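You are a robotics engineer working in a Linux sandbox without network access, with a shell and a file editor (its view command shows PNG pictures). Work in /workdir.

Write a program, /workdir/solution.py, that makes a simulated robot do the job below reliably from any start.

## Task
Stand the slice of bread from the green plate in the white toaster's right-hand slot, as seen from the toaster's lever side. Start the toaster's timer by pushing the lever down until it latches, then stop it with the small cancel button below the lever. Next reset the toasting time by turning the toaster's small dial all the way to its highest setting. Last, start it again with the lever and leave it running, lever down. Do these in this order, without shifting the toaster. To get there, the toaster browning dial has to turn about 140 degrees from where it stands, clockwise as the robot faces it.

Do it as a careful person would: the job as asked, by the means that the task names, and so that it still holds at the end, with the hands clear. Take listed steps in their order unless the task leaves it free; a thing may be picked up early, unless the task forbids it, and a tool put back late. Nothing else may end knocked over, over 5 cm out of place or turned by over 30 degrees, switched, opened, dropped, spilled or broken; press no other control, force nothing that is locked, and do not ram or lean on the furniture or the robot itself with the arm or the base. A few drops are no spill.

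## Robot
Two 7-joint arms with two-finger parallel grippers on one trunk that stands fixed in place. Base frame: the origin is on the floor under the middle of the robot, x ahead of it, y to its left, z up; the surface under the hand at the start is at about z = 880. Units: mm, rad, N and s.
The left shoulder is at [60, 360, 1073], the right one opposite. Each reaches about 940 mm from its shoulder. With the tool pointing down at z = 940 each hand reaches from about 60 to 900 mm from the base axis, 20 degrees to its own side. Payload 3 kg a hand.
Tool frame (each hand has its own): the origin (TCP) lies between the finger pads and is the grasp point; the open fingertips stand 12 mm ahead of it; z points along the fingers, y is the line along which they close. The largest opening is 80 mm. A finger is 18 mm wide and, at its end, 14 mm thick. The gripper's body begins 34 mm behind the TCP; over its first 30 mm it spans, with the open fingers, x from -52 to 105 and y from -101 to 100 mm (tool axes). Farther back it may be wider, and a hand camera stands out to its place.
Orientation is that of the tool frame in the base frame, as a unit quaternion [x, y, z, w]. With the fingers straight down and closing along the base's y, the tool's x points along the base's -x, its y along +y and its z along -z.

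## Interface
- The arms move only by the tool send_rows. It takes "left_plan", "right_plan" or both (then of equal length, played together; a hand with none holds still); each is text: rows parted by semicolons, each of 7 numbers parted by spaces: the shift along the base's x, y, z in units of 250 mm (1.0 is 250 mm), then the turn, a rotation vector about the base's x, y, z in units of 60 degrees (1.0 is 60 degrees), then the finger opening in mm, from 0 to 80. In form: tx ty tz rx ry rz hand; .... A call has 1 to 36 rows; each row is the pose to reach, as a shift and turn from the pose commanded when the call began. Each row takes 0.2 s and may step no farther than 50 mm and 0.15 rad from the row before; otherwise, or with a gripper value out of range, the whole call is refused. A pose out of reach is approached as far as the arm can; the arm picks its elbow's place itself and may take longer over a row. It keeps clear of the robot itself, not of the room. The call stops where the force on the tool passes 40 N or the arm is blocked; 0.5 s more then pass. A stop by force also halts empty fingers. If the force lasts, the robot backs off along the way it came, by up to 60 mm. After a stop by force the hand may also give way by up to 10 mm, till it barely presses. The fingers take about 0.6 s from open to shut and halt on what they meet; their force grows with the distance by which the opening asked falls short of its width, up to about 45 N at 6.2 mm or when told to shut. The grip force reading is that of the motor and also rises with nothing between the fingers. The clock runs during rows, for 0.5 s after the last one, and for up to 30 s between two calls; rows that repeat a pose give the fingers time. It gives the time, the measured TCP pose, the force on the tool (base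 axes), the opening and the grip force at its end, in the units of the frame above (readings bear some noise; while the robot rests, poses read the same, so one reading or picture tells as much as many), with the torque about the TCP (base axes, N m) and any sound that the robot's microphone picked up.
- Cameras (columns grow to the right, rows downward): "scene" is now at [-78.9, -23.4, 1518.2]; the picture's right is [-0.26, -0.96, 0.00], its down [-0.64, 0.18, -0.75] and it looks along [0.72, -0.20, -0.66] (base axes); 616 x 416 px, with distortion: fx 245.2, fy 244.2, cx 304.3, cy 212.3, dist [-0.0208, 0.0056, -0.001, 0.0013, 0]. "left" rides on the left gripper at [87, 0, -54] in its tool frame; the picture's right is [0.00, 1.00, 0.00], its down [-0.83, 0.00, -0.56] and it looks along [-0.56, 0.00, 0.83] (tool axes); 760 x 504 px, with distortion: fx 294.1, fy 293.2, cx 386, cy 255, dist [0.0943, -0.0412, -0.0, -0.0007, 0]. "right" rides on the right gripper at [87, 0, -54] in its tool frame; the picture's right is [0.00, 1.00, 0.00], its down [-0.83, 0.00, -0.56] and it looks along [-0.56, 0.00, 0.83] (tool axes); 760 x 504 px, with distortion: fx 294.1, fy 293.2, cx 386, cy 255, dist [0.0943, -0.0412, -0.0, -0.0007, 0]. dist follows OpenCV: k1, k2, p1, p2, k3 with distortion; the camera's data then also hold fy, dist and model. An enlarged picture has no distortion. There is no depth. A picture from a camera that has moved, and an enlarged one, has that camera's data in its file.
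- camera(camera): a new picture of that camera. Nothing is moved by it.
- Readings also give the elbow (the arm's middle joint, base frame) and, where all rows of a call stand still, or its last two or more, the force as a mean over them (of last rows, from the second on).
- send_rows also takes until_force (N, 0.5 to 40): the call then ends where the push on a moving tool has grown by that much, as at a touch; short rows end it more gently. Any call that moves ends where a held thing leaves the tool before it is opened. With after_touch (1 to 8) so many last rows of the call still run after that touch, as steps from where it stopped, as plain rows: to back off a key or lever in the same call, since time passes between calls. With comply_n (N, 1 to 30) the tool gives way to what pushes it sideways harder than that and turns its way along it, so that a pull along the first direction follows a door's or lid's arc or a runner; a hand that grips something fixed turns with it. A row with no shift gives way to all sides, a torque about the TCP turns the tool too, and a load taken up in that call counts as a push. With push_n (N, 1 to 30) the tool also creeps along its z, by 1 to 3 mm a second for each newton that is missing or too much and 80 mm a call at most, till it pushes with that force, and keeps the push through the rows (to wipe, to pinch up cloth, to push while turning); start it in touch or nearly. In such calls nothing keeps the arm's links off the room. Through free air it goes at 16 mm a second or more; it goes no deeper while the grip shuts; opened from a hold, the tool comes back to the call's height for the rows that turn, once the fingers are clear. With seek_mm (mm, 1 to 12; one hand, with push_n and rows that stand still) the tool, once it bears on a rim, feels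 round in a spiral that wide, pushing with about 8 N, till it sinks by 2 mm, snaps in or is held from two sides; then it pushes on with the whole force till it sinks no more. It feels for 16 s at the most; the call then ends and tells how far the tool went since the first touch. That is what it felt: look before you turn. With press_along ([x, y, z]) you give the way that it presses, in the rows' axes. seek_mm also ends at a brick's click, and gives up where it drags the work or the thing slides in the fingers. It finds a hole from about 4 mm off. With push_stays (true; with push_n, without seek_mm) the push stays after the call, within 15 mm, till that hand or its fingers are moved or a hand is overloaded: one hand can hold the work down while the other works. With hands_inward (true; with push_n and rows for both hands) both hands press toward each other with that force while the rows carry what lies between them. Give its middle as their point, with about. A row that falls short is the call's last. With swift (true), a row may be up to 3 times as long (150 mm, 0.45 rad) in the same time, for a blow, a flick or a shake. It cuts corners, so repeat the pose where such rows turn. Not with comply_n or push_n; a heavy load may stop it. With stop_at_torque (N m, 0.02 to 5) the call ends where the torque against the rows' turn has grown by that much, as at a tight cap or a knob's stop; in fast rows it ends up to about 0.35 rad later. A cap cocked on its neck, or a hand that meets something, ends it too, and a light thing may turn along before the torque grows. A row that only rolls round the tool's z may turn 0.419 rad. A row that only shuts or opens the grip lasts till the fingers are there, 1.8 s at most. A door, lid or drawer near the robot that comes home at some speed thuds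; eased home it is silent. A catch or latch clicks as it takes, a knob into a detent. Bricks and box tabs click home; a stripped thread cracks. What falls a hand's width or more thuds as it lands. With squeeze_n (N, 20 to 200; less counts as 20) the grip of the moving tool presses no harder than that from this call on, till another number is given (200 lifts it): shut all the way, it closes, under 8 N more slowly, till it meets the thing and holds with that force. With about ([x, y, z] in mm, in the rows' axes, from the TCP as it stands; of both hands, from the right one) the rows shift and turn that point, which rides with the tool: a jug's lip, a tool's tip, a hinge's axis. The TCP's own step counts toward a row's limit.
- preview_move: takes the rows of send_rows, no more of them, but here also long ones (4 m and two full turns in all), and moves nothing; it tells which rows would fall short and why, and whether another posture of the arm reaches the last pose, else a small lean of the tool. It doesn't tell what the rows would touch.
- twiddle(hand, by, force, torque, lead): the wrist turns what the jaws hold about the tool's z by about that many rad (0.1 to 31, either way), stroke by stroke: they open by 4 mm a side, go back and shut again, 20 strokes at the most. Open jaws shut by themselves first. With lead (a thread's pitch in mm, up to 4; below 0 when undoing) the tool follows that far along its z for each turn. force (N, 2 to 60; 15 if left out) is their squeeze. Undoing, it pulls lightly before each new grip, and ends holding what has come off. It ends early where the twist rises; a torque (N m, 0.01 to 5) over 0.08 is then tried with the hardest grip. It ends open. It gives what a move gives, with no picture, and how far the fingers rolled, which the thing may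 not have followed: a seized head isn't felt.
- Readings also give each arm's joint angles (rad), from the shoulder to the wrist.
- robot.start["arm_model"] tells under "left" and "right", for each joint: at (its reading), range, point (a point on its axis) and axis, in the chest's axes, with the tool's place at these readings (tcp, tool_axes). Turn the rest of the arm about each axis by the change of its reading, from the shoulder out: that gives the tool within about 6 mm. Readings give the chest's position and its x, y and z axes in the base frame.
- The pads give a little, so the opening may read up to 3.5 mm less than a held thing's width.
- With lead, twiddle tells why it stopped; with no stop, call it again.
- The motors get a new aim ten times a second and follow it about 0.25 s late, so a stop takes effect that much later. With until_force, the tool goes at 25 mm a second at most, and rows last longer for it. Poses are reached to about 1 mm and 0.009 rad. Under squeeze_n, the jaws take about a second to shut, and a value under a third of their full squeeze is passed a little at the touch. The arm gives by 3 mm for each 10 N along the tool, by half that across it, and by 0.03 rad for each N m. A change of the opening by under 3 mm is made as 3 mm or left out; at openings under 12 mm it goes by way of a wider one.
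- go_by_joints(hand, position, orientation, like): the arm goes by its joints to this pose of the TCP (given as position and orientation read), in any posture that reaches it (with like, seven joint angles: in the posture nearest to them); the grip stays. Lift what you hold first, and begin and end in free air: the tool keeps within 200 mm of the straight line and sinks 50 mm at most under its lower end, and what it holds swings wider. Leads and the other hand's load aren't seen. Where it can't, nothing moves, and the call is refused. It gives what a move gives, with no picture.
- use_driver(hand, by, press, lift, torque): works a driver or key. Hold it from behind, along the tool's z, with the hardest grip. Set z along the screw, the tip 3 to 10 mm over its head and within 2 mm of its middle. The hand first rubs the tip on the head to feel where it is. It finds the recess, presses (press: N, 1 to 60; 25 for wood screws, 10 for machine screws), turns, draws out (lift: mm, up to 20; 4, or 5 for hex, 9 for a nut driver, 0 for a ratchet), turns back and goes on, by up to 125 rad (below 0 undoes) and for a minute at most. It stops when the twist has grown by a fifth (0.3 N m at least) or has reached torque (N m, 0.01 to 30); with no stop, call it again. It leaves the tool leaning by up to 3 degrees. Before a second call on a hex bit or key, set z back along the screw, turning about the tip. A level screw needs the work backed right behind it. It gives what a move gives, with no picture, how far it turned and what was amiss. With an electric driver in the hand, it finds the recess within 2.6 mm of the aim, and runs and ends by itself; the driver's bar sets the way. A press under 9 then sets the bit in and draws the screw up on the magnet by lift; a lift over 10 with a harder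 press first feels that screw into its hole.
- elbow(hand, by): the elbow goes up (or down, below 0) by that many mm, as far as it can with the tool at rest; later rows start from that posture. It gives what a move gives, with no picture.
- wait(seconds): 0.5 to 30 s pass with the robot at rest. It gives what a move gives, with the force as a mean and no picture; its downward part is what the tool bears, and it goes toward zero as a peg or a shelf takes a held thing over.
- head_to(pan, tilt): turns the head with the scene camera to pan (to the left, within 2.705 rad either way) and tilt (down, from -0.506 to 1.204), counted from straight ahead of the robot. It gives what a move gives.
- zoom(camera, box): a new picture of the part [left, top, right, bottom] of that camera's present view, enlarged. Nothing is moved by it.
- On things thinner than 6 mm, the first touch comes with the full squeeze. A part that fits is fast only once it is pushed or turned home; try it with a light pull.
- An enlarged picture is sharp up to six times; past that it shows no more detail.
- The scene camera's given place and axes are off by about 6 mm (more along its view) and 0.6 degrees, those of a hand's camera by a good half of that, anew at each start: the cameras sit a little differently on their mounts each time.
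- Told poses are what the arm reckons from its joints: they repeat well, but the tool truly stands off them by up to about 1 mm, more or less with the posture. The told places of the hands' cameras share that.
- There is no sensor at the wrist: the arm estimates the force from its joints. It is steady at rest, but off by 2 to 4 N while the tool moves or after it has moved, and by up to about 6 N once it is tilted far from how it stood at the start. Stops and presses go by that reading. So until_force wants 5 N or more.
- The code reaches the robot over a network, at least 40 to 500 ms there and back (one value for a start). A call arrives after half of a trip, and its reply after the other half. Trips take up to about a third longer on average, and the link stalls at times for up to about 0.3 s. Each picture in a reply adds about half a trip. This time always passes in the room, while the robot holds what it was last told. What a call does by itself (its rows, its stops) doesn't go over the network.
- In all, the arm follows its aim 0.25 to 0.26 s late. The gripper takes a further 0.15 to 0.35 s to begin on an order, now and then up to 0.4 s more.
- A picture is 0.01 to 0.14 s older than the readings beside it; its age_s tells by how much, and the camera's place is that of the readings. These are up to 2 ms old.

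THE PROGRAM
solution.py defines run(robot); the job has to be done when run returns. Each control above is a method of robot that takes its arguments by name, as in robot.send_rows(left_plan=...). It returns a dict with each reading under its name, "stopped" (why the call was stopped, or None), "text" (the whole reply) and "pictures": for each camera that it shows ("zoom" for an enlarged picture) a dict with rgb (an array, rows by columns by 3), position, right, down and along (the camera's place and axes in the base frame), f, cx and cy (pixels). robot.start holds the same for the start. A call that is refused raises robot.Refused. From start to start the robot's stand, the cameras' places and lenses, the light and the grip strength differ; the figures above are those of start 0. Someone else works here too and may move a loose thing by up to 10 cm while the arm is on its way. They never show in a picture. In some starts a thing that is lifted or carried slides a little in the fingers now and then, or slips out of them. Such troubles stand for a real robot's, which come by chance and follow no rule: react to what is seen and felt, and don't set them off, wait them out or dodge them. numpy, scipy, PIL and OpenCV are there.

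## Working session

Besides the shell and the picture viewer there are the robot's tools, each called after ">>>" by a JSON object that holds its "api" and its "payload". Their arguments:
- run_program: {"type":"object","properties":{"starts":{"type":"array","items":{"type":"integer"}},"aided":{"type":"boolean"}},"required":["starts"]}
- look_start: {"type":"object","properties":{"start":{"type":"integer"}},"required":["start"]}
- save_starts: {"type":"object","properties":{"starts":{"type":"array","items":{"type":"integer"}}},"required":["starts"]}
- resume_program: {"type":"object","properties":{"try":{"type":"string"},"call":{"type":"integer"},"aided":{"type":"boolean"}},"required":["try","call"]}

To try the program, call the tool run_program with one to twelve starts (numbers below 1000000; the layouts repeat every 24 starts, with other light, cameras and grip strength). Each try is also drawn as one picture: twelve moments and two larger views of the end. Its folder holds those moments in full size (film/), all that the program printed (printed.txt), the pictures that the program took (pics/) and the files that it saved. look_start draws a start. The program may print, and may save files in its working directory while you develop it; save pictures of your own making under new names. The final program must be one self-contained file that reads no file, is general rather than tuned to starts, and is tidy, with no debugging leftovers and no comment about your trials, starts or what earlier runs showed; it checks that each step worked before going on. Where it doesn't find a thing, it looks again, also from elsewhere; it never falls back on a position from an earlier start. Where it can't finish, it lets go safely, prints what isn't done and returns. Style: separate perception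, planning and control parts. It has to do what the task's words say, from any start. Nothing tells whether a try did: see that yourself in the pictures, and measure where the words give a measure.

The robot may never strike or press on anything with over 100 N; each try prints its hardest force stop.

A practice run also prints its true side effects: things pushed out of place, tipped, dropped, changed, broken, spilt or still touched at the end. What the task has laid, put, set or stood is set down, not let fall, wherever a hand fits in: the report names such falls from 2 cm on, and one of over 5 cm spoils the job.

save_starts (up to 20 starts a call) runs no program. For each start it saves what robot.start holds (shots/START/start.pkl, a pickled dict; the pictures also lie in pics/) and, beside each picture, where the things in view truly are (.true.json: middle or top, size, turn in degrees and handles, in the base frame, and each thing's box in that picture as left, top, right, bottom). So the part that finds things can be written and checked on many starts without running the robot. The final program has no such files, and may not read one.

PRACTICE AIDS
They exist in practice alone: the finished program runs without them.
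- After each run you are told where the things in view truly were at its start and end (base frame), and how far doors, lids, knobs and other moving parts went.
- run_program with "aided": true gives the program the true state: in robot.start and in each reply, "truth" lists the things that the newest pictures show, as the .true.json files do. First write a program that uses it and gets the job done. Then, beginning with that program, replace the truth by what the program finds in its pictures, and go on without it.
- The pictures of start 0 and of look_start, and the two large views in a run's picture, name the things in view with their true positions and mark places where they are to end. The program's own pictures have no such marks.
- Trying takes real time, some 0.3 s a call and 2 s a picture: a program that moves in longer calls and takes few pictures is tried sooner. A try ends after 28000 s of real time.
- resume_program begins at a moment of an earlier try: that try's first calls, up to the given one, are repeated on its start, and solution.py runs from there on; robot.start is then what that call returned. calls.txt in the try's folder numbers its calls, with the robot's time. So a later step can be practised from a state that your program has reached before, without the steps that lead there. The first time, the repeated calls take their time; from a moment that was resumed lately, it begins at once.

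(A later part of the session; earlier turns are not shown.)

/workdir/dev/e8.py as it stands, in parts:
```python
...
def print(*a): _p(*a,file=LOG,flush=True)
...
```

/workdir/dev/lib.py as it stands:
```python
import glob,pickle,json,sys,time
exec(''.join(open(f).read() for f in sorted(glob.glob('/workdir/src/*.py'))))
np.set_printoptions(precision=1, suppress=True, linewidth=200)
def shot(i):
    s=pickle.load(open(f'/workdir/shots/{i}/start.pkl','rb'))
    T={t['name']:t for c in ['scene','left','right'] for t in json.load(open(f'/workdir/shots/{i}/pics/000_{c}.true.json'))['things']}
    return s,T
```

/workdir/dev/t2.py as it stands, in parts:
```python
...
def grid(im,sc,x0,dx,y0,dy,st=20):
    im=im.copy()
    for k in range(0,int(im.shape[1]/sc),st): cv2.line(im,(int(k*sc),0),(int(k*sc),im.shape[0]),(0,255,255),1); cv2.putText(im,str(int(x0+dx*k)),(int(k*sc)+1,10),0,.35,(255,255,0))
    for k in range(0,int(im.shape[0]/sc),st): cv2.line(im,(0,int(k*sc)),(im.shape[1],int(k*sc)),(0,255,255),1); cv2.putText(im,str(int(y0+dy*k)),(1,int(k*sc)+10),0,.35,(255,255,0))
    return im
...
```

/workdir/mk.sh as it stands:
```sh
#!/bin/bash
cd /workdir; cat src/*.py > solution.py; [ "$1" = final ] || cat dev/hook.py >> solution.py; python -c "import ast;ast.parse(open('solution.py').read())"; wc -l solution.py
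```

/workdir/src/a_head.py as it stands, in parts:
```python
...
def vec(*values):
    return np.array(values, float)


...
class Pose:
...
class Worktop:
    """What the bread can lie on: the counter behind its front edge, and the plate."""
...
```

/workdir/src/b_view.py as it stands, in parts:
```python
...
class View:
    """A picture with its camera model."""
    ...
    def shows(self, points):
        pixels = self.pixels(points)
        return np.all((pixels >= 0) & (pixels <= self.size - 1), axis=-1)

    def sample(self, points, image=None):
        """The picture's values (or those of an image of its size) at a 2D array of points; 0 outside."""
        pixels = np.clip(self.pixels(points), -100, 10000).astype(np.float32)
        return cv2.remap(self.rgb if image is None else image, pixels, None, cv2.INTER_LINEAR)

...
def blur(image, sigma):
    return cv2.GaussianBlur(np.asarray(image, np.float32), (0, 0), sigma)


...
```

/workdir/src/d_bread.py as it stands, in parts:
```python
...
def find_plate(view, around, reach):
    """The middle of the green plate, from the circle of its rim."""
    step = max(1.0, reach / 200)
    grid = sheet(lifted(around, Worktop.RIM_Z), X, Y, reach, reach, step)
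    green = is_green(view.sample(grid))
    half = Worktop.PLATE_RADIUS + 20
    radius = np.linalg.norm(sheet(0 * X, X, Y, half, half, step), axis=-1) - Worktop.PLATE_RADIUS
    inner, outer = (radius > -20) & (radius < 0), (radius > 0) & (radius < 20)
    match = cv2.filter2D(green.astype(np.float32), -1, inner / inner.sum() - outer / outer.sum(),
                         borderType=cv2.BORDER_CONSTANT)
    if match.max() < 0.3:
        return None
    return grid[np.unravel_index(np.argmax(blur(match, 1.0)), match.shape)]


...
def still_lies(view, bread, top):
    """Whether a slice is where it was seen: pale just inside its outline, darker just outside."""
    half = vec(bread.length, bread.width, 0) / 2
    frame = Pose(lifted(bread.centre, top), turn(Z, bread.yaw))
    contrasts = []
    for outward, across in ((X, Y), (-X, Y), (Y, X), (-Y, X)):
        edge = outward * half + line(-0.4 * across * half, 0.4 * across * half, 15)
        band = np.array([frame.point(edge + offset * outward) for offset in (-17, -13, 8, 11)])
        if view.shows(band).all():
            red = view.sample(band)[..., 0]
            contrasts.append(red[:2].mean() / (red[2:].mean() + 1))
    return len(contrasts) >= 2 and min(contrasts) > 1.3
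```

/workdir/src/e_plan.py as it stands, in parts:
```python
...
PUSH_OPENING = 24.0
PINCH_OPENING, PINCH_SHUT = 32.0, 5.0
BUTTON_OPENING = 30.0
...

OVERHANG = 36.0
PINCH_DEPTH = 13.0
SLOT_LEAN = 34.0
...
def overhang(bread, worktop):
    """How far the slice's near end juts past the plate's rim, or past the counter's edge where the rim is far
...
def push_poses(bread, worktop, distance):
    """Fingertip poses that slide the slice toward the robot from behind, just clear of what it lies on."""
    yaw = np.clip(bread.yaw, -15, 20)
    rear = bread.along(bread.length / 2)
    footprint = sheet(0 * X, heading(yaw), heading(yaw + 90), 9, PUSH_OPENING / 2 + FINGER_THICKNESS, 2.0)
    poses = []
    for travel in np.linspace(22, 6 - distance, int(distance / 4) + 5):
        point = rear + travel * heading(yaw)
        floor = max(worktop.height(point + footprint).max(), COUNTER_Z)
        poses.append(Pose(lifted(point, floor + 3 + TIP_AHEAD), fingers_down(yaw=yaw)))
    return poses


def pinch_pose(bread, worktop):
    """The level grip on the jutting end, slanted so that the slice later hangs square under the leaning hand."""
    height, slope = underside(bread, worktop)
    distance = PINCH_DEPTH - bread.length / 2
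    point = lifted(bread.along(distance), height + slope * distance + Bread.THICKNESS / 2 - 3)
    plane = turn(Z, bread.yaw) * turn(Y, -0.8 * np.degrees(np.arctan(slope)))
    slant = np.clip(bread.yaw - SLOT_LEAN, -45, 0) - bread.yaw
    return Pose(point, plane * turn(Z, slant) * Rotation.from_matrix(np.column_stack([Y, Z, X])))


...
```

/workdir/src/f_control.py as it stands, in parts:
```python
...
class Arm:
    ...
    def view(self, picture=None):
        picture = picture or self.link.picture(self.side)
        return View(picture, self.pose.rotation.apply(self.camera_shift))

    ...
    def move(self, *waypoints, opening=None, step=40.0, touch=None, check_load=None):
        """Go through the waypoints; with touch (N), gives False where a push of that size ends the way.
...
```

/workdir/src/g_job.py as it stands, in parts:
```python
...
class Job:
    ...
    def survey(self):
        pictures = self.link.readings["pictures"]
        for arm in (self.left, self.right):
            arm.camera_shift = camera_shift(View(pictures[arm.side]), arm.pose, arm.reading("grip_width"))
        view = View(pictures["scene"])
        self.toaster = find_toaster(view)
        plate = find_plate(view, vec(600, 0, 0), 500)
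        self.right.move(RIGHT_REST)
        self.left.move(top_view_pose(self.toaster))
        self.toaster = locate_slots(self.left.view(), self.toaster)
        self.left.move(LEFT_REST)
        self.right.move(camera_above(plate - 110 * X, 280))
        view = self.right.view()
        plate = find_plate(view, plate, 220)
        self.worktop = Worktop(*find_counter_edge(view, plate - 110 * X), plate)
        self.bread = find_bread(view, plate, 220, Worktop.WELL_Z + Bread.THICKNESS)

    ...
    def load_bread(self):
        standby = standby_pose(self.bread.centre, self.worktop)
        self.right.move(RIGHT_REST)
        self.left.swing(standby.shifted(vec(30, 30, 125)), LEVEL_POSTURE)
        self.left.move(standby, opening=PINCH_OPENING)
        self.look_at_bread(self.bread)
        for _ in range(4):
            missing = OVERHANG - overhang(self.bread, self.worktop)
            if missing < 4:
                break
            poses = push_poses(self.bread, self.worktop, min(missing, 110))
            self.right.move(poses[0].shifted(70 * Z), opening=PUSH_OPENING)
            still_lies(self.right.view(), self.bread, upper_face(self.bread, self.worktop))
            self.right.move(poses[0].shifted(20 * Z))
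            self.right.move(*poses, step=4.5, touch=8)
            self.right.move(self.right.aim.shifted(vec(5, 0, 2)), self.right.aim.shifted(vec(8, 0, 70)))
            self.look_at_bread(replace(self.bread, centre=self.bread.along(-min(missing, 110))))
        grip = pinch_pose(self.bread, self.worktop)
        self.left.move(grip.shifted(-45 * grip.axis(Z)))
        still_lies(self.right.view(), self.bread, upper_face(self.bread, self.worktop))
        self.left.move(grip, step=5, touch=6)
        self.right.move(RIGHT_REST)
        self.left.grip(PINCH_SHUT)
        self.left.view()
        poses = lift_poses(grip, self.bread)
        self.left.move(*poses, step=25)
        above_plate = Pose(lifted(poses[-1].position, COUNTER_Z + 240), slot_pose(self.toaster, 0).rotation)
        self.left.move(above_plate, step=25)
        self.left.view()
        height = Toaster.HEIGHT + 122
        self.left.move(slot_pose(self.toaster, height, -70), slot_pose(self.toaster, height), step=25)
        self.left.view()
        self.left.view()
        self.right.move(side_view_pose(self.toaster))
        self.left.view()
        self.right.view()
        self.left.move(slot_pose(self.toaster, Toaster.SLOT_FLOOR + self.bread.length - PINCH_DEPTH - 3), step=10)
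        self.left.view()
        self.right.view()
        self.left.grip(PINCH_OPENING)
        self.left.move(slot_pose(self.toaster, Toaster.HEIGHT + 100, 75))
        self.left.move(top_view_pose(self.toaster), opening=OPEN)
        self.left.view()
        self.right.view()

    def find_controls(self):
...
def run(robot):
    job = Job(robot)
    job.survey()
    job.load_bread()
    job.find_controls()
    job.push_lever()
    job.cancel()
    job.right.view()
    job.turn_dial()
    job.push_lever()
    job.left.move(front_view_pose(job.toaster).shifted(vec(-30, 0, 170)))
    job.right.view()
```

```bash
cd /workdir && cut -c1-210 runs/012_start11/log.txt
```

```text
   > camera_shift [-0.7 -1.4  2.1]
   > camera_shift [-0.2  0.7  5.4]
   > find_toaster toaster [654.2 107.4] -0.3
   > find_plate [505. -60. 905.]
1 survey send right 11 t 3.5 [539.8, -380.3, 1230.1] F [-0.8, 2.3, 1.5] w 80.0 0.0 
2 survey send left 10 t 6.0 [674.0, 107.5, 1224.7] F [-0.6, 0.2, -0.9] w 80.0 0.1 
3 survey camera left [(' bread', [516.0, -60.0, 898.0], ''), ('oaster', [802.0, 110.0, 975.0], ''), (' lever', [771.0, 110.0, 1006.0], -0.0), ('g dial', [662.0, 80.0, 918.0], 100.0)]
   > locate_slots toaster [665.8 109.6] -0.3
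4 survey send left 11 t 9.1 [400.1, 169.9, 1170.3] F [1.6, -0.2, -0.2] w 80.0 0.0 
5 survey send right 14 t 12.4 [468.8, -60.1, 1114.2] F [2.4, 0.3, 1.7] w 80.0 0.1 
6 survey camera right [(' bread', [516.0, -60.0, 898.0], ''), (' lever', [771.0, 110.0, 1006.0], -0.0), ('g dial', [662.0, 80.0, 918.0], 100.0)]
   > find_plate [511.6 -61.1 905. ]
   > find_counter_edge (array([401.6, -61.1, 880. ]), array([1., 0., 0.]))
   > find_bread bread [511.5 -60.8 903. ] yaw 9.5 116x110
7 load_bread send right 14 t 16.4 [540.1, -380.2, 1230.2] F [-0.3, 2.7, 0.6] w 80.0 0.0 
8 load_bread go_b left 1 t 20.2 [336.1, -31.3, 1049.7] F [3.9, 1.7, 0.1] w 80.0 0.0 
9 load_bread send left 5 t 21.8 [306.6, -60.5, 924.6] F [4.7, 0.6, 0.2] w 32.3 0.1 
10 look_at_bread send right 13 t 24.9 [527.8, -70.4, 1084.4] F [2.0, -0.6, 0.9] w 80.0 0.2 
11 look_at_bread camera right [(' bread', [516.0, -60.0, 898.0], ''), ('oaster', [802.0, 110.0, 975.0], ''), (' lever', [771.0, 110.0, 1006.0], -0.0), ('g dial', [662.0, 80.0, 918.0], 100.0)]
   > find_plate [512.7 -60.  905. ]
   > find_bread bread [514.6 -62.1 903. ] yaw 9.3 111x104
   > overhang -55.89221980231463
12 load_bread send right 5 t 26.7 [590.7, -49.4, 985.0] F [0.8, 0.8, 2.7] w 24.1 0.1 
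13 load_bread camera right [(' bread', [516.0, -60.0, 898.0], ''), ('oaster', [802.0, 110.0, 975.0], ''), (' lever', [771.0, 110.0, 1006.0], -0.0), ('g dial', [662.0, 80.0, 918.0], 100.0)]
   > still_lies False
14 load_bread send right 2 t 27.8 [591.1, -49.8, 935.3] F [1.4, 1.2, 4.3] w 24.1 0.1 
15 load_bread send right 29 t 34.1 [484.6, -66.6, 906.2] F [2.8, 0.7, 0.0] w 24.1 0.1 
16 load_bread send right 3 t 35.3 [492.4, -66.5, 976.2] F [0.7, -0.1, 0.4] w 24.1 0.0 
17 look_at_bread send right 5 t 36.9 [442.9, -86.5, 1083.8] F [0.9, -1.2, 1.4] w 80.0 0.1 
18 look_at_bread camera right [(' bread', [421.0, -74.0, 904.0], ''), ('oaster', [802.0, 110.0, 975.0], ''), (' lever', [771.0, 110.0, 1006.0], -0.0), ('g dial', [662.0, 80.0, 918.0], 100.0)]
   > find_plate [508.3 -62.2 905. ]
   > find_bread bread [417.7 -74.4 912.7] yaw 8.2 106x107
   > overhang 34.58377962735352
   > pinch_pose pose [378.3 -80.1 912.1]
19 load_bread send left 3 t 38.3 [337.9, -60.8, 918.4] F [2.9, 1.3, -0.9] w 32.3 0.0 
20 load_bread camera right [(' bread', [421.0, -74.0, 904.0], ''), ('oaster', [802.0, 110.0, 975.0], ''), (' lever', [771.0, 110.0, 1006.0], -0.0), ('g dial', [662.0, 80.0, 918.0], 100.0)]
   > still_lies True
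21 load_bread send left 10 t 40.9 [378.3, -80.2, 912.3] F [1.4, 0.5, 1.2] w 32.3 0.0 
22 load_bread send right 13 t 44.1 [539.7, -380.5, 1230.1] F [0.6, 2.4, 1.9] w 80.0 0.1 
23 load_bread send left 3 t 45.6 [378.2, -80.3, 912.4] F [2.1, 0.5, 0.1] w 4.8 0.0 
24 load_bread camera left [(' bread', [449.0, -77.0, 904.0], ''), (' lever', [771.0, 110.0, 1006.0], -0.0), ('g dial', [662.0, 80.0, 918.0], 100.0)]
25 load_bread send left 17 t 51.2 [468.5, -66.5, 1014.1] F [1.0, -0.4, 0.1] w 4.8 0.0 
26 load_bread send left 17 t 55.1 [468.9, -66.5, 1119.8] F [2.3, 0.4, -0.8] w 4.8 0.1 
27 load_bread camera left [(' bread', [452.0, -76.0, 904.0], ''), ('oaster', [802.0, 110.0, 975.0], ''), (' lever', [771.0, 110.0, 1006.0], -0.0), ('g dial', [662.0, 80.0, 918.0], 100.0)]
28 load_bread send left 25 t 60.9 [790.6, 81.3, 1192.2] F [0.6, 0.2, 0.3] w 4.8 0.1 
29 load_bread camera left [(' bread', [452.0, -76.0, 904.0], ''), ('oaster', [802.0, 110.0, 975.0], ''), (' lever', [771.0, 110.0, 1006.0], -0.0), ('g dial', [662.0, 80.0, 918.0], 100.0)]
30 load_bread camera left [(' bread', [452.0, -76.0, 904.0], ''), ('oaster', [802.0, 110.0, 975.0], ''), (' lever', [771.0, 110.0, 1006.0], -0.0), ('g dial', [662.0, 80.0, 918.0], 100.0)]
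31 load_bread send right 14 t 64.4 [594.8, -169.6, 1170.0] F [3.8, 0.8, 1.8] w 80.0 0.0 
32 load_bread camera left [(' bread', [452.0, -76.0, 904.0], ''), ('oaster', [802.0, 110.0, 975.0], ''), (' lever', [771.0, 110.0, 1006.0], -0.0), ('g dial', [662.0, 80.0, 918.0], 100.0)]
33 load_bread camera right [(' bread', [452.0, -76.0, 904.0], ''), ('oaster', [802.0, 110.0, 975.0], ''), (' lever', [771.0, 110.0, 1006.0], -0.0), ('g dial', [662.0, 80.0, 918.0], 100.0)]
34 load_bread send left 16 t 68.3 [790.6, 81.4, 1088.9] F [1.9, -0.8, 1.7] w 4.8 0.0 
35 load_bread camera left [(' bread', [452.0, -76.0, 904.0], ''), ('oaster', [802.0, 110.0, 975.0], ''), (' lever', [771.0, 110.0, 1006.0], -0.0), ('g dial', [662.0, 80.0, 918.0], 100.0)]
36 load_bread camera right [(' bread', [452.0, -76.0, 904.0], ''), ('oaster', [802.0, 110.0, 975.0], ''), (' lever', [771.0, 110.0, 1006.0], -0.0), ('g dial', [662.0, 80.0, 918.0], 100.0)]
37 load_bread send left 3 t 70.1 [790.6, 80.7, 1088.7] F [2.1, 0.8, 1.0] w 31.7 0.0 
38 load_bread send left 4 t 71.6 [740.6, 81.1, 1170.1] F [2.4, -1.1, -0.6] w 31.7 0.1 
39 load_bread send left 4 t 72.9 [685.0, 109.9, 1224.8] F [1.0, -1.3, 0.7] w 79.8 0.1 
40 load_bread camera left [(' bread', [452.0, -76.0, 904.0], ''), ('oaster', [802.0, 110.0, 975.0], ''), (' lever', [771.0, 110.0, 1006.0], -0.0), ('g dial', [662.0, 80.0, 918.0], 100.0)]
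41 load_bread camera right [(' bread', [452.0, -76.0, 904.0], ''), ('oaster', [802.0, 110.0, 975.0], ''), (' lever', [771.0, 110.0, 1006.0], -0.0), ('g dial', [662.0, 80.0, 918.0], 100.0)]
42 find_controls send left 12 t 76.1 [575.9, 110.1, 992.1] F [2.5, -1.8, 1.1] w 79.8 0.1 
43 find_controls camera left [(' bread', [452.0, -76.0, 904.0], ''), ('oaster', [802.0, 110.0, 975.0], ''), (' lever', [771.0, 110.0, 1006.0], -0.0), ('g dial', [662.0, 80.0, 918.0], 100.0)]
   > locate_controls toaster [665.9 109.1] -0.3
44 find_controls send left 5 t 77.8 [636.2, 110.5, 924.0] F [1.7, 0.4, -0.3] w 0.0 23.0 
45 find_controls send left 28 t 82.5 [653.4, 110.8, 924.2] F [2.1, -0.7, 0.2] w 0.0 22.5 stopped in row 21 (left hand): the force on the tool changed by as much as was asked; the 
46 find_controls send left 1 t 83.2 [648.8, 111.6, 924.0] F [3.4, -0.3, -1.4] w 0.0 22.5 
47 find_controls send left 17 t 85.3 [653.5, 111.3, 924.2] F [2.2, -0.8, -1.1] w 0.0 22.5 stopped in row 8 (left hand): the force on the tool changed by as much as was asked; the c
48 find_controls send left 1 t 86.1 [648.6, 111.8, 923.7] F [3.0, 0.5, -0.1] w 0.0 22.9 
49 find_controls send left 5 t 87.7 [578.2, 109.0, 991.6] F [2.6, 1.3, -2.0] w 0.0 23.0 
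50 push_lever send left 6 t 89.4 [647.2, 108.7, 1083.9] F [2.6, -0.6, -1.6] w 0.0 22.4 
51 push_lever send left 21 t 94.2 [647.4, 108.5, 982.5] F [2.7, 0.2, 0.7] w 0.0 22.6 
52 push_lever send left 3 t 95.3 [603.3, 109.6, 1008.5] F [3.0, -0.9, 0.7] w 0.0 22.7 
53 look_at_lever send left 2 t 96.3 [577.7, 108.8, 992.4] F [1.9, 0.0, -0.5] w 79.6 0.2 
54 look_at_lever camera left [(' bread', [452.0, -76.0, 904.0], ''), ('oaster', [802.0, 110.0, 975.0], ''), (' lever', [771.0, 110.0, 931.0], 75.4), ('g dial', [662.0, 80.0, 918.0], 100.0)]
   > lever_travel 1.0263157894736843
55 cancel send left 5 t 97.9 [643.8, 160.6, 919.9] F [0.8, -0.2, -1.2] w 29.6 0.0 
56 cancel send left 8 t 100.1 [650.2, 160.7, 919.8] F [-3.6, -0.4, -1.1] w 29.6 0.1  heard: pop, click
57 cancel send left 2 t 101.2 [604.1, 160.6, 919.7] F [2.7, 1.7, 0.5] w 29.6 0.0 
58 look_at_lever send left 4 t 102.5 [578.5, 108.9, 992.5] F [2.2, -0.6, -1.5] w 79.8 0.1 
59 look_at_lever camera left [(' bread', [452.0, -76.0, 904.0], ''), ('oaster', [802.0, 110.0, 975.0], ''), (' lever', [771.0, 110.0, 1006.0], -0.0), ('g dial', [662.0, 80.0, 918.0], 100.0)]
   > lever_travel 0.05263157894736842
60  camera right [(' bread', [452.0, -76.0, 904.0], ''), ('oaster', [802.0, 110.0, 975.0], ''), (' lever', [771.0, 110.0, 1006.0], -0.0), ('g dial', [662.0, 80.0, 918.0], 100.0)]
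61 read_dial send left 4 t 104.1 [616.3, 78.8, 920.4] F [0.7, -0.4, 0.4] w 34.4 0.0 
62 read_dial camera left [(' bread', [452.0, -76.0, 904.0], ''), ('oaster', [802.0, 110.0, 975.0], ''), (' lever', [771.0, 110.0, 1006.0], -0.0), ('g dial', [662.0, 80.0, 918.0], 100.0)]
63 read_dial zoom left [(' bread', [452.0, -76.0, 904.0], ''), ('oaster', [802.0, 110.0, 975.0], ''), (' lever', [771.0, 110.0, 1006.0], -0.0), ('g dial', [662.0, 80.0, 918.0], 100.0)]
   > dial_setting 97.0
64 turn_dial send left 4 t 105.6 [633.8, 79.4, 920.9] F [0.6, 0.0, -1.4] w 34.4 0.0 
65 turn_dial send left 7 t 107.6 [651.2, 79.6, 920.7] F [1.2, -0.6, -0.5] w 34.4 0.1 
66 turn_dial send left 3 t 109.3 [651.1, 79.7, 920.5] F [1.0, -0.4, -0.8] w 23.3 20.4 
67 turn_dial send left 6 t 111.1 [651.2, 78.8, 920.3] F [-0.1, 1.9, -2.0] w 23.3 20.7 
68 turn_dial send left 3 t 112.7 [651.1, 78.3, 920.3] F [0.7, 0.9, -0.7] w 34.4 0.1 
69 turn_dial send left 6 t 114.4 [651.1, 79.4, 920.9] F [3.3, -0.6, 0.3] w 34.4 0.1 
70 turn_dial send left 3 t 116.5 [651.2, 79.5, 920.9] F [3.1, -1.4, -0.5] w 23.3 17.6 
71 turn_dial send left 6 t 118.3 [651.4, 78.3, 920.8] F [1.1, 1.3, 0.0] w 23.3 17.1  heard: click
72 turn_dial send left 3 t 119.8 [651.4, 78.3, 920.8] F [1.3, -0.2, 0.0] w 34.2 0.0 
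73 turn_dial send left 6 t 121.6 [651.6, 79.0, 920.9] F [3.0, -1.0, -0.6] w 34.2 0.1 
74 turn_dial send left 3 t 123.8 [651.7, 79.2, 920.7] F [3.1, -0.7, -0.7] w 23.3 17.9 
75 turn_dial send left 6 t 125.6 [651.5, 78.3, 920.8] F [2.8, -2.2, 0.1] w 23.3 17.9 
76 turn_dial send left 3 t 127.2 [651.5, 78.4, 920.8] F [3.1, -2.0, -0.2] w 34.2 0.1 
77 turn_dial send left 6 t 128.9 [651.7, 79.9, 920.3] F [1.4, 0.3, -0.8] w 34.2 0.1 
78 turn_dial send left 3 t 130.7 [651.6, 79.6, 920.4] F [1.9, 0.1, -0.6] w 23.3 20.1 
79 turn_dial send left 6 t 133.0 [651.2, 78.5, 920.4] F [2.2, 0.7, 0.1] w 23.3 17.0  heard: click
80 turn_dial send left 3 t 134.5 [651.2, 78.5, 920.4] F [2.5, -0.1, 0.0] w 34.2 0.1 
81 turn_dial send left 6 t 136.3 [651.1, 78.7, 920.7] F [3.2, -0.8, 0.5] w 34.2 0.0 
82 turn_dial send left 3 t 138.1 [651.2, 79.1, 920.1] F [3.5, -0.8, 0.6] w 23.3 20.7 
83 turn_dial send left 6 t 140.3 [651.2, 78.3, 920.4] F [2.2, 0.7, -0.8] w 23.3 17.5 
84 turn_dial send left 3 t 141.9 [651.2, 78.3, 920.4] F [2.3, 0.8, -0.9] w 34.2 0.0 
85 turn_dial send left 6 t 143.8 [651.0, 79.1, 920.8] F [3.6, -0.8, -0.8] w 34.2 0.1 
86 turn_dial send left 3 t 145.5 [651.1, 79.2, 920.8] F [3.2, 0.9, -1.3] w 23.5 22.9 
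87 turn_dial send left 6 t 147.3 [650.9, 77.9, 920.4] F [1.7, 0.1, 0.5] w 23.3 22.2  heard: click
88 turn_dial send left 3 t 148.9 [650.9, 77.9, 920.5] F [2.4, 0.1, 0.3] w 34.4 0.0 
89 read_dial send left 2 t 149.9 [616.4, 78.6, 921.0] F [1.8, -0.8, 0.8] w 34.4 0.0 
90 read_dial camera left [(' bread', [452.0, -76.0, 904.0], ''), ('oaster', [802.0, 110.0, 975.0], ''), (' lever', [771.0, 110.0, 1006.0], -0.0), ('g dial', [662.0, 79.0, 918.0], 250.0)]
91 read_dial zoom left [(' bread', [452.0, -76.0, 904.0], ''), ('oaster', [802.0, 110.0, 975.0], ''), (' lever', [771.0, 110.0, 1006.0], -0.0), ('g dial', [662.0, 79.0, 918.0], 250.0)]
   > dial_setting 254.0
92 look_at_lever send left 4 t 151.4 [578.1, 109.2, 991.4] F [2.5, -1.5, -1.5] w 79.8 0.1 
93 look_at_lever camera left [(' bread', [452.0, -76.0, 904.0], ''), ('oaster', [802.0, 110.0, 975.0], ''), (' lever', [771.0, 110.0, 1006.0], -0.0), ('g dial', [662.0, 79.0, 918.0], 250.0)]
   > lever_travel 0.05263157894736842
94 push_lever send left 6 t 153.3 [646.8, 108.7, 1083.6] F [2.6, 0.0, -0.9] w 0.0 22.5 
95 push_lever send left 21 t 158.1 [647.4, 108.7, 982.5] F [1.8, 0.1, 1.6] w 0.0 22.7 
96 push_lever send left 3 t 159.2 [603.2, 109.0, 1008.2] F [3.0, -1.7, 0.7] w 0.0 22.2 
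97 look_at_lever send left 2 t 160.7 [577.9, 109.5, 992.3] F [1.5, -1.8, 1.0] w 80.0 0.1 
98 look_at_lever camera left [(' bread', [452.0, -76.0, 904.0], ''), ('oaster', [802.0, 110.0, 975.0], ''), (' lever', [771.0, 110.0, 931.0], 75.4), ('g dial', [662.0, 79.0, 918.0], 250.0)]
   > lever_travel 1.0263157894736843
99  send left 7 t 162.7 [547.4, 108.7, 1161.9] F [2.8, 0.1, -2.4] w 80.0 0.0 
100  camera right [(' bread', [452.0, -76.0, 904.0], ''), ('oaster', [802.0, 110.0, 975.0], ''), (' lever', [771.0, 110.0, 931.0], 75.4), ('g dial', [662.0, 79.0, 918.0], 250.0)]
```

```bash
cd /workdir && cat > dev/pm.py <<'E'
import sys,glob,pickle,cv2,numpy as np
# pm.py cols width dir:n,n,n ...
cols,w=int(sys.argv[1]),int(sys.argv[2]); ims=[]
for a in sys.argv[3:]:
    d,ns=a.split(':')
    for dd in sorted(glob.glob(f'/workdir/runs/{d}')):
      for n in ns.split(','):
        for f in sorted(glob.glob(f'{dd}/p{int(n):03d}_*.pkl' if n.isdigit() else f'{dd}/p*_{n}.pkl')):
            im=np.ascontiguousarray(pickle.load(open(f,'rb'))['pic']['rgb'][...,::-1]); s=min(w/im.shape[1],w*.67/im.shape[0])
            im=cv2.resize(im,None,fx=s,fy=s,interpolation=cv2.INTER_AREA)
            cv2.putText(im,f.split('start')[-1][:-4],(3,12),0,.42,(0,255,255),1); ims.append(im)
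h=max(i.shape[0] for i in ims); rows=(len(ims)+cols-1)//cols
W=np.zeros((h*rows,w*cols,3),np.uint8)
for k,im in enumerate(ims): W[k//cols*h:k//cols*h+im.shape[0],k%cols*w:k%cols*w+im.shape[1]]=im
cv2.imwrite('/workdir/v/a.png',W)
E
python dev/pm.py 3 480 012_start11:11,13,18,20,24,33; python - <<'E'
import pickle,glob
for n in (18,20,24):
    d=pickle.load(open(glob.glob(f'/workdir/runs/012_start11/p{n:03d}*')[0],'rb'))
    print([t for t in d['read']['truth'] if 'bread' in t['name']])
E
```

```text
[{'name': 'slice of bread', 'centre': [421.0, -74.0, 904.0], 'corners': [[369.0, -32.0, 902.0], [388.0, -133.0, 900.0], [480.0, -109.0, 902.0], [464.0, -21.0, 902.0]], 'top_z': 918.0}]
[{'name': 'slice of bread', 'centre': [421.0, -74.0, 904.0], 'corners': [[369.0, -32.0, 901.0], [388.0, -133.0, 899.0], [480.0, -109.0, 902.0], [464.0, -21.0, 902.0]], 'top_z': 918.0}]
[{'name': 'slice of bread', 'centre': [449.0, -77.0, 904.0], 'corners': [[390.0, -45.0, 912.0], [425.0, -141.0, 910.0], [513.0, -101.0, 902.0], [482.0, -17.0, 901.0]], 'top_z': 920.0}]
```

View /workdir/v/a.png

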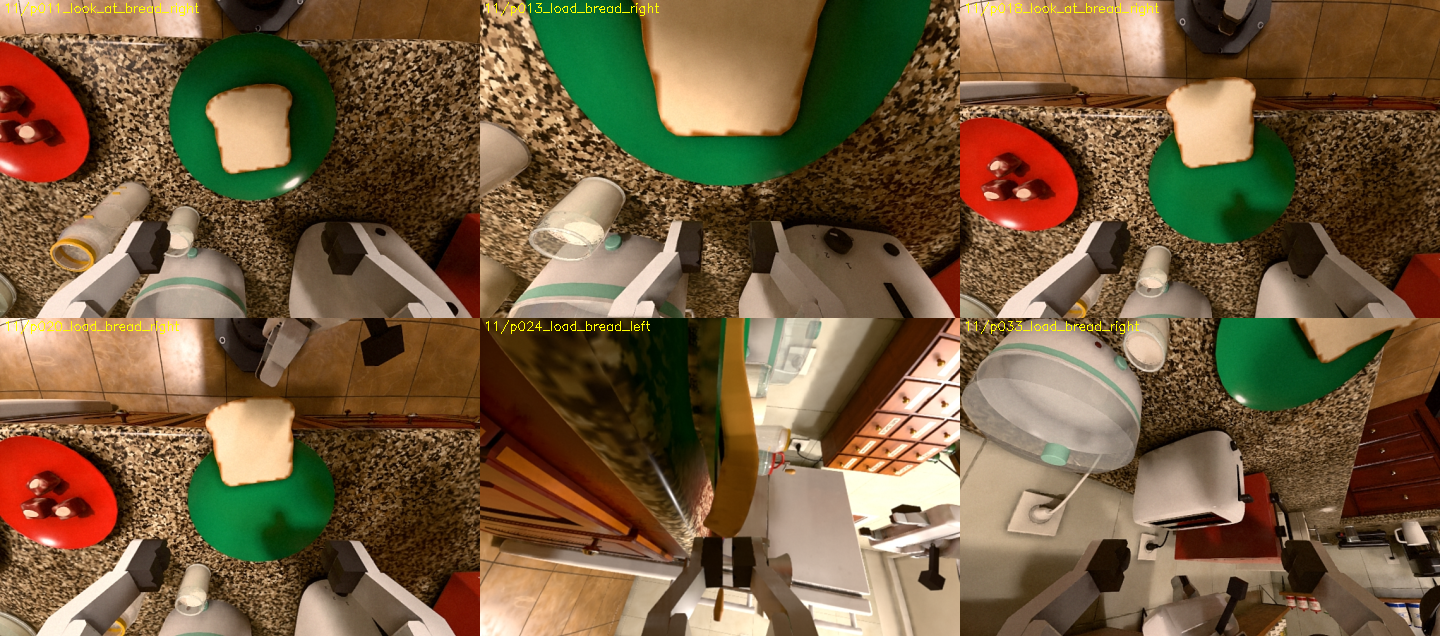

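```bash
cd /workdir && python - <<'E'
s=open('src/d_bread.py').read()
s=s.replace('''    return grid[np.unravel_index(np.argmax(blur(match, 1.0)), match.shape)]
''','''    centre = grid[np.unravel_index(np.argmax(blur(match, 1.0)), match.shape)]
    rim = grid[green & ~ndimage.binary_erosion(green)]
    rim = rim[np.abs(np.linalg.norm(rim - centre, axis=1) - Worktop.PLATE_RADIUS) < 12, :2]
    circle = optimize.least_squares(lambda c: np.linalg.norm(rim - c[:2], axis=1) - c[2],
                                    [*centre[:2], Worktop.PLATE_RADIUS], loss="cauchy").x
    find_plate.r=circle[2]
    return vec(*circle[:2], Worktop.RIM_Z)
''')
s=s.replace('''        if view.shows(band).all():
            red = view.sample(band)[..., 0]
''','''        shown = view.shows(band).all(0)
        if shown.sum() >= 4:
            red = view.sample(band)[:, shown, 0]
''')
open('src/d_bread.py','w').write(s)
s=open('src/e_plan.py').read()
s=s.replace("PINCH_OPENING, PINCH_SHUT = 32.0, 5.0","PINCH_OPENING, PINCH_SHUT = 38.0, 5.0").replace("OVERHANG = 36.0\nPINCH_DEPTH = 13.0","OVERHANG = 29.0")
s=s.replace("np.linspace(22, 6 - distance","np.linspace(22, 9 - distance")
s=s.replace("distance = PINCH_DEPTH - bread.length / 2","distance = np.clip(overhang(bread, worktop) - 19, 6, 16) - bread.length / 2").replace("Bread.THICKNESS / 2 - 3))","Bread.THICKNESS / 2 - 1))")
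open('src/e_plan.py','w').write(s)
s=open('src/g_job.py').read()
s=s.replace("self.bread.length - PINCH_DEPTH - 3","self.bread.length - 12").replace("if missing < 4","if missing < 3")
s=s.replace("        self.left.move(grip, step=5, touch=6)\n","        self.left.view()\n        self.left.move(grip, step=5, touch=6)\n")
s=s.replace("    job.find_controls()\n","    job.find_controls()\n    return\n")
open('src/g_job.py','w').write(s)
E
cat >> dev/lib.py <<'E'
def load(run,n):
    f=glob.glob(f'/workdir/runs/{run}/p{n:03d}_*.pkl')[0] if isinstance(n,int) else n
    d=pickle.load(open(f,'rb')); r=d['read']; h=f[:-4].split('_')[-1]
    if h=='scene': return View(d['pic']),r,None,{t['name']:t for t in r.get('truth') or []}
    L=[l for l in open(f'/workdir/runs/{run}/log.txt') if 'camera_shift' in l]
    sh=np.array([float(x) for x in L[h=='right'].split('[')[1].split(']')[0].split()])
    P=Pose(np.array(r[h+'_position']),Rotation.from_quat(r[h+'_orientation']))
    return View(d['pic'],P.rotation.apply(sh)),r,P,{t['name']:t for t in r.get('truth') or []}
def pics(run,pat): return sorted(glob.glob(f'/workdir/runs/{run}/p*_{pat}.pkl'))
def runs(pat): return [d.split('/')[-1] for d in sorted(glob.glob('/workdir/runs/'+pat))]
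E
cd dev; python - <<'E'
from lib import *
for n in (6,11,18,20):
    v,r,P,T=load('012_start11',n); p=find_plate(v,vec(510,-60,0),220); print(p,find_plate.r)
E
cd ..; ./mk.sh
```

```text
[511.4 -60.7 905. ] 107.27997111519036
[512.1 -60.2 905. ] 107.12625768112781
[511.3 -61.3 905. ] 106.93300925881296
[511.  -61.4 905. ] 107.11001783378374
947 solution.py
```

>>> {"api": "run_program", "payload": {"starts": [11,12,13,18], "aided": true}}

```text
start 11: the program ran to its end; ended at 87 s after 50 calls; force stops 0; side effects: none; picture: runs/013_start11/film.png
truly, at the start (base frame, mm): slice of bread middle [516.0, -60.0, 898.0]; toaster lever middle [771.0, 110.0, 1006.0], slid to -0.0 (shut 0.0, open 76.0); toaster cancel button middle [665.0, 140.0, 918.0], slid to -0.0 (shut 0.0, open 2.0); toaster browning dial middle [662.0, 80.0, 918.0], turned to 100.0 degrees (shut 0.0, open 250.0); little oven temperature dial middle [633.0, 319.0, 1072.0], turned to -0.0 degrees (shut 0.0, open 270.0); little oven timer dial middle [633.0, 319.0, 974.0], turned to 0.0 degrees (shut 0.0, open 270.0); little oven door middle [647.0, 539.0, 1023.0], turned to -0.0 degrees (shut 0.0, open 88.0); toaster middle [802.0, 110.0, 975.0], turned -90.0 degrees; milk feeding bottle middle [630.0, -250.0, 939.0], turned -90.0 degrees; painted plate middle [515.0, -60.0, 892.0], turned 90.0 degrees
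truly, at the end (base frame, mm): slice of bread middle [791.0, 76.0, 1054.0]; toaster lever middle [771.0, 110.0, 1006.0], slid to -0.0 (shut 0.0, open 76.0); toaster cancel button middle [665.0, 140.0, 918.0], slid to -0.0 (shut 0.0, open 2.0); toaster browning dial middle [662.0, 80.0, 918.0], turned to 100.0 degrees (shut 0.0, open 250.0); painted plate middle [515.0, -60.0, 892.0], turned 90.0 degrees; little oven timer dial middle [633.0, 319.0, 974.0], turned to 0.0 degrees (shut 0.0, open 270.0); toaster middle [802.0, 110.0, 975.0], turned -90.0 degrees; little oven temperature dial middle [633.0, 319.0, 1072.0], turned to -0.0 degrees (shut 0.0, open 270.0); milk feeding bottle middle [630.0, -250.0, 939.0], turned -90.0 degrees; yoghurt milk glass middle [675.0, -169.0, 911.0], turned 90.0 degrees; yoghurt maker cover middle [840.0, -160.0, 994.0], turned -90.0 degrees; yoghurt maker button middle [741.0, -160.0, 896.0], slid to -0.0 (shut 0.0, open 3.0); lamb cube middle [520.0, -338.0, 902.0], turned 110.0 degrees; lamb cube middle [480.0, -360.0, 902.0], turned 130.0 degrees; lamb cube middle [520.0, -382.0, 902.0], turned 90.0 degrees; painted plate middle [505.0, -360.0, 892.0], turned 90.0 degrees
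truly, parts that move: toaster lever slides from 0 (shut) to 76 (open) mm: -0 at the start, -0 to 6.1 on the way, -0 at the end; toaster cancel button slides from 0 (shut) to 2 (open) mm: -0 at the start, -0 to -0 on the way, -0 at the end; toaster browning dial turns from 0 (shut) to 250 (open) degrees: 100 at the start, 100 to 100 on the way, 100 at the end; little oven temperature dial turns from 0 (shut) to 270 (open) degrees: -0 at the start, -0 to -0 on the way, -0 at the end; little oven timer dial turns from 0 (shut) to 270 (open) degrees: 0 at the start, 0 to 0 on the way, 0 at the end; little oven door turns from 0 (shut) to 88 (open) degrees: -0 at the start, -0 to -0 on the way, -0 at the end; mincer crank turns from 0 (shut) to 360 (open) degrees: -0 at the start, -0 to -0 on the way, -0 at the end; saffron drawer slides from 0 (shut) to 105 (open) mm: -0 at the start, -0 to -0 on the way, -0 at the end

start 12: the program ran to its end; ended at 97 s after 51 calls; force stops 0; side effects: none; picture: runs/013_start12/film.png
truly, at the start (base frame, mm): slice of bread middle [516.0, -109.0, 898.0]; toaster lever middle [771.0, 60.0, 1006.0], slid to -0.0 (shut 0.0, open 76.0); toaster cancel button middle [665.0, 90.0, 918.0], slid to -0.0 (shut 0.0, open 2.0); toaster browning dial middle [662.0, 30.0, 918.0], turned to 100.0 degrees (shut 0.0, open 250.0); little oven temperature dial middle [633.0, 269.0, 1072.0], turned to -0.0 degrees (shut 0.0, open 270.0); little oven timer dial middle [633.0, 269.0, 974.0], turned to 0.0 degrees (shut 0.0, open 270.0); little oven door middle [647.0, 489.0, 1023.0], turned to -0.0 degrees (shut 0.0, open 88.0); thyme drawer middle [941.0, -264.0, 1332.0], slid to -0.0 (shut 0.0, open 105.0);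 bay drawer middle [941.0, -164.0, 1332.0], slid to -0.0 (shut 0.0, open 105.0); milk feeding bottle middle [630.0, -300.0, 939.0], turned -90.0 degrees; clove drawer middle [941.0, -64.0, 1332.0], slid to -0.0 (shut 0.0, open 105.0); toaster middle [802.0, 60.0, 975.0], turned -90.0 degrees; yoghurt maker cover middle [840.0, -210.0, 994.0], turned -90.0 degrees; yoghurt milk glass middle [675.0, -219.0, 911.0], turned 90.0 degrees; lamb cube middle [520.0, -388.0, 902.0], turned 110.0 degrees
truly, at the end (base frame, mm): slice of bread middle [791.0, 33.0, 1055.0]; toaster lever middle [771.0, 60.0, 1006.0], slid to -0.0 (shut 0.0, open 76.0); toaster cancel button middle [665.0, 90.0, 918.0], slid to -0.0 (shut 0.0, open 2.0); toaster browning dial middle [662.0, 30.0, 918.0], turned to 100.0 degrees (shut 0.0, open 250.0); painted plate middle [515.0, -110.0, 892.0], turned 90.0 degrees; little oven timer dial middle [633.0, 269.0, 974.0], turned to 0.0 degrees (shut 0.0, open 270.0); toaster middle [802.0, 60.0, 975.0], turned -90.0 degrees; little oven temperature dial middle [633.0, 269.0, 1072.0], turned to -0.0 degrees (shut 0.0, open 270.0); milk feeding bottle middle [630.0, -300.0, 939.0], turned -90.0 degrees; yoghurt milk glass middle [675.0, -219.0, 911.0], turned 90.0 degrees; yoghurt maker cover middle [840.0, -210.0, 994.0], turned -90.0 degrees; yoghurt maker button middle [741.0, -210.0, 896.0], slid to -0.0 (shut 0.0, open 3.0); lamb cube middle [520.0, -388.0, 902.0], turned 110.0 degrees; lamb cube middle [480.0, -410.0, 902.0], turned 130.0 degrees; lamb cube middle [520.0, -432.0, 902.0], turned 90.0 degrees; painted plate middle [505.0, -410.0, 892.0], turned 90.0 degrees
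truly, parts that move: toaster lever slides from 0 (shut) to 76 (open) mm: -0 at the start, -0 to 5.7 on the way, -0 at the end; toaster cancel button slides from 0 (shut) to 2 (open) mm: -0 at the start, -0 to -0 on the way, -0 at the end; toaster browning dial turns from 0 (shut) to 250 (open) degrees: 100 at the start, 100 to 100 on the way, 100 at the end; little oven temperature dial turns from 0 (shut) to 270 (open) degrees: -0 at the start, -0 to -0 on the way, -0 at the end; little oven timer dial turns from 0 (shut) to 270 (open) degrees: 0 at the start, 0 to 0 on the way, 0 at the end; little oven door turns from 0 (shut) to 88 (open) degrees: -0 at the start, -0 to -0 on the way, -0 at the end; thyme drawer slides from 0 (shut) to 105 (open) mm: -0 at the start, -0 to -0 on the way, -0 at the end; bay drawer slides from 0 (shut) to 105 (open) mm: -0 at the start, -0 to -0 on the way, -0 at the end

start 13: the program ran to its end; ended at 112 s after 51 calls; force stops 0; side effects: none; picture: runs/013_start13/film.png
truly, at the start (base frame, mm): slice of bread middle [516.0, -60.0, 898.0]; toaster lever middle [771.0, 110.0, 1006.0], slid to -0.0 (shut 0.0, open 76.0); toaster cancel button middle [665.0, 140.0, 918.0], slid to -0.0 (shut 0.0, open 2.0); toaster browning dial middle [662.0, 80.0, 918.0], turned to 100.0 degrees (shut 0.0, open 250.0); little oven temperature dial middle [633.0, 319.0, 1072.0], turned to -0.0 degrees (shut 0.0, open 270.0); little oven timer dial middle [633.0, 319.0, 974.0], turned to 0.0 degrees (shut 0.0, open 270.0); little oven door middle [647.0, 539.0, 1023.0], turned to -0.0 degrees (shut 0.0, open 88.0); painted plate middle [515.0, -60.0, 892.0], turned 90.0 degrees; milk feeding bottle middle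 [630.0, -250.0, 939.0], turned -90.0 degrees; toaster middle [802.0, 110.0, 975.0], turned -90.0 degrees; yoghurt milk glass middle [675.0, -169.0, 911.0], turned 90.0 degrees; lamb cube middle [520.0, -338.0, 902.0], turned 110.0 degrees; lamb cube middle [480.0, -360.0, 902.0], turned 130.0 degrees; painted plate middle [505.0, -360.0, 892.0], turned 90.0 degrees; yoghurt maker cover middle [840.0, -160.0, 994.0], turned -90.0 degrees; yoghurt maker button middle [741.0, -160.0, 896.0], slid to -0.0 (shut 0.0, open 3.0)
truly, at the end (base frame, mm): slice of bread middle [791.0, 76.0, 1053.0]; toaster lever middle [771.0, 110.0, 1006.0], slid to -0.0 (shut 0.0, open 76.0); toaster cancel button middle [665.0, 140.0, 918.0], slid to -0.0 (shut 0.0, open 2.0); toaster browning dial middle [662.0, 80.0, 918.0], turned to 100.0 degrees (shut 0.0, open 250.0); painted plate middle [515.0, -60.0, 892.0], turned 90.0 degrees; little oven timer dial middle [633.0, 319.0, 974.0], turned to 0.0 degrees (shut 0.0, open 270.0); toaster middle [802.0, 110.0, 975.0], turned -90.0 degrees; little oven temperature dial middle [633.0, 319.0, 1072.0], turned to -0.0 degrees (shut 0.0, open 270.0); milk feeding bottle middle [630.0, -250.0, 939.0], turned -90.0 degrees; yoghurt milk glass middle [675.0, -169.0, 911.0], turned 90.0 degrees; yoghurt maker cover middle [840.0, -160.0, 994.0], turned -90.0 degrees; yoghurt maker button middle [741.0, -160.0, 896.0], slid to -0.0 (shut 0.0, open 3.0); lamb cube middle [520.0, -338.0, 902.0], turned 110.0 degrees; lamb cube middle [480.0, -360.0, 902.0], turned 130.0 degrees; lamb cube middle [520.0, -382.0, 902.0], turned 90.0 degrees; painted plate middle [505.0, -360.0, 892.0], turned 90.0 degrees
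truly, parts that move: toaster lever slides from 0 (shut) to 76 (open) mm: -0 at the start, -0 to 5.6 on the way, -0 at the end; toaster cancel button slides from 0 (shut) to 2 (open) mm: -0 at the start, -0 to -0 on the way, -0 at the end; toaster browning dial turns from 0 (shut) to 250 (open) degrees: 100 at the start, 100 to 100 on the way, 100 at the end; little oven temperature dial turns from 0 (shut) to 270 (open) degrees: -0 at the start, -0 to -0 on the way, -0 at the end; little oven timer dial turns from 0 (shut) to 270 (open) degrees: 0 at the start, 0 to 0 on the way, 0 at the end; little oven door turns from 0 (shut) to 88 (open) degrees: -0 at the start, -0 to -0 on the way, -0 at the end; yoghurt maker button slides from 0 (shut) to 3 (open) mm: -0 at the start, -0 to -0 on the way, -0 at the end; mincer crank turns from 0 (shut) to 360 (open) degrees: -0 at the start, -0 to -0 on the way, -0 at the end

start 18: the program ran to its end; ended at 104 s after 57 calls; force stops 0; side effects: none; picture: runs/013_start18/film.png
truly, at the start (base frame, mm): slice of bread middle [516.0, -110.0, 898.0]; toaster lever middle [771.0, 60.0, 1006.0], slid to -0.0 (shut 0.0, open 76.0); toaster cancel button middle [665.0, 90.0, 918.0], slid to -0.0 (shut 0.0, open 2.0); toaster browning dial middle [662.0, 30.0, 918.0], turned to 100.0 degrees (shut 0.0, open 250.0); little oven temperature dial middle [633.0, 269.0, 1072.0], turned to -0.0 degrees (shut 0.0, open 270.0); little oven timer dial middle [633.0, 269.0, 974.0], turned to 0.0 degrees (shut 0.0, open 270.0); little oven door middle [647.0, 489.0, 1023.0], turned to -0.0 degrees (shut 0.0, open 88.0); toaster middle [802.0, 60.0, 975.0], turned -90.0 degrees; painted plate middle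 [515.0, -110.0, 892.0], turned 90.0 degrees; milk feeding bottle middle [630.0, -300.0, 939.0], turned -90.0 degrees
truly, at the end (base frame, mm): slice of bread middle [771.0, 23.0, 1055.0]; toaster lever middle [771.0, 60.0, 1006.0], slid to -0.0 (shut 0.0, open 76.0); toaster cancel button middle [665.0, 90.0, 918.0], slid to -0.0 (shut 0.0, open 2.0); toaster browning dial middle [662.0, 30.0, 918.0], turned to 100.0 degrees (shut 0.0, open 250.0); painted plate middle [515.0, -110.0, 892.0], turned 90.0 degrees; little oven timer dial middle [633.0, 269.0, 974.0], turned to 0.0 degrees (shut 0.0, open 270.0); toaster middle [802.0, 60.0, 975.0], turned -90.0 degrees; little oven temperature dial middle [633.0, 269.0, 1072.0], turned to -0.0 degrees (shut 0.0, open 270.0); milk feeding bottle middle [630.0, -300.0, 939.0], turned -90.0 degrees; yoghurt milk glass middle [675.0, -219.0, 911.0], turned 90.0 degrees; yoghurt maker cover middle [840.0, -210.0, 994.0], turned -90.0 degrees; yoghurt maker button middle [741.0, -210.0, 896.0], slid to -0.0 (shut 0.0, open 3.0); lamb cube middle [520.0, -388.0, 902.0], turned 110.0 degrees; lamb cube middle [480.0, -410.0, 902.0], turned 130.0 degrees; lamb cube middle [520.0, -432.0, 902.0], turned 90.0 degrees; painted plate middle [505.0, -410.0, 892.0], turned 90.0 degrees
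truly, parts that move: toaster lever slides from 0 (shut) to 76 (open) mm: -0 at the start, -0 to 1.1 on the way, -0 at the end; toaster cancel button slides from 0 (shut) to 2 (open) mm: -0 at the start, -0 to -0 on the way, -0 at the end; toaster browning dial turns from 0 (shut) to 250 (open) degrees: 100 at the start, 100 to 100 on the way, 100 at the end; little oven temperature dial turns from 0 (shut) to 270 (open) degrees: -0 at the start, -0 to -0 on the way, -0 at the end; little oven timer dial turns from 0 (shut) to 270 (open) degrees: 0 at the start, 0 to 0 on the way, 0 at the end; little oven door turns from 0 (shut) to 88 (open) degrees: -0 at the start, -0 to -0 on the way, -0 at the end; yoghurt maker button slides from 0 (shut) to 3 (open) mm: -0 at the start, -0 to -0 on the way, -0 at the end; mincer crank turns from 0 (shut) to 360 (open) degrees: -0 at the start, -0 to -0 on the way, -0 at the end
```

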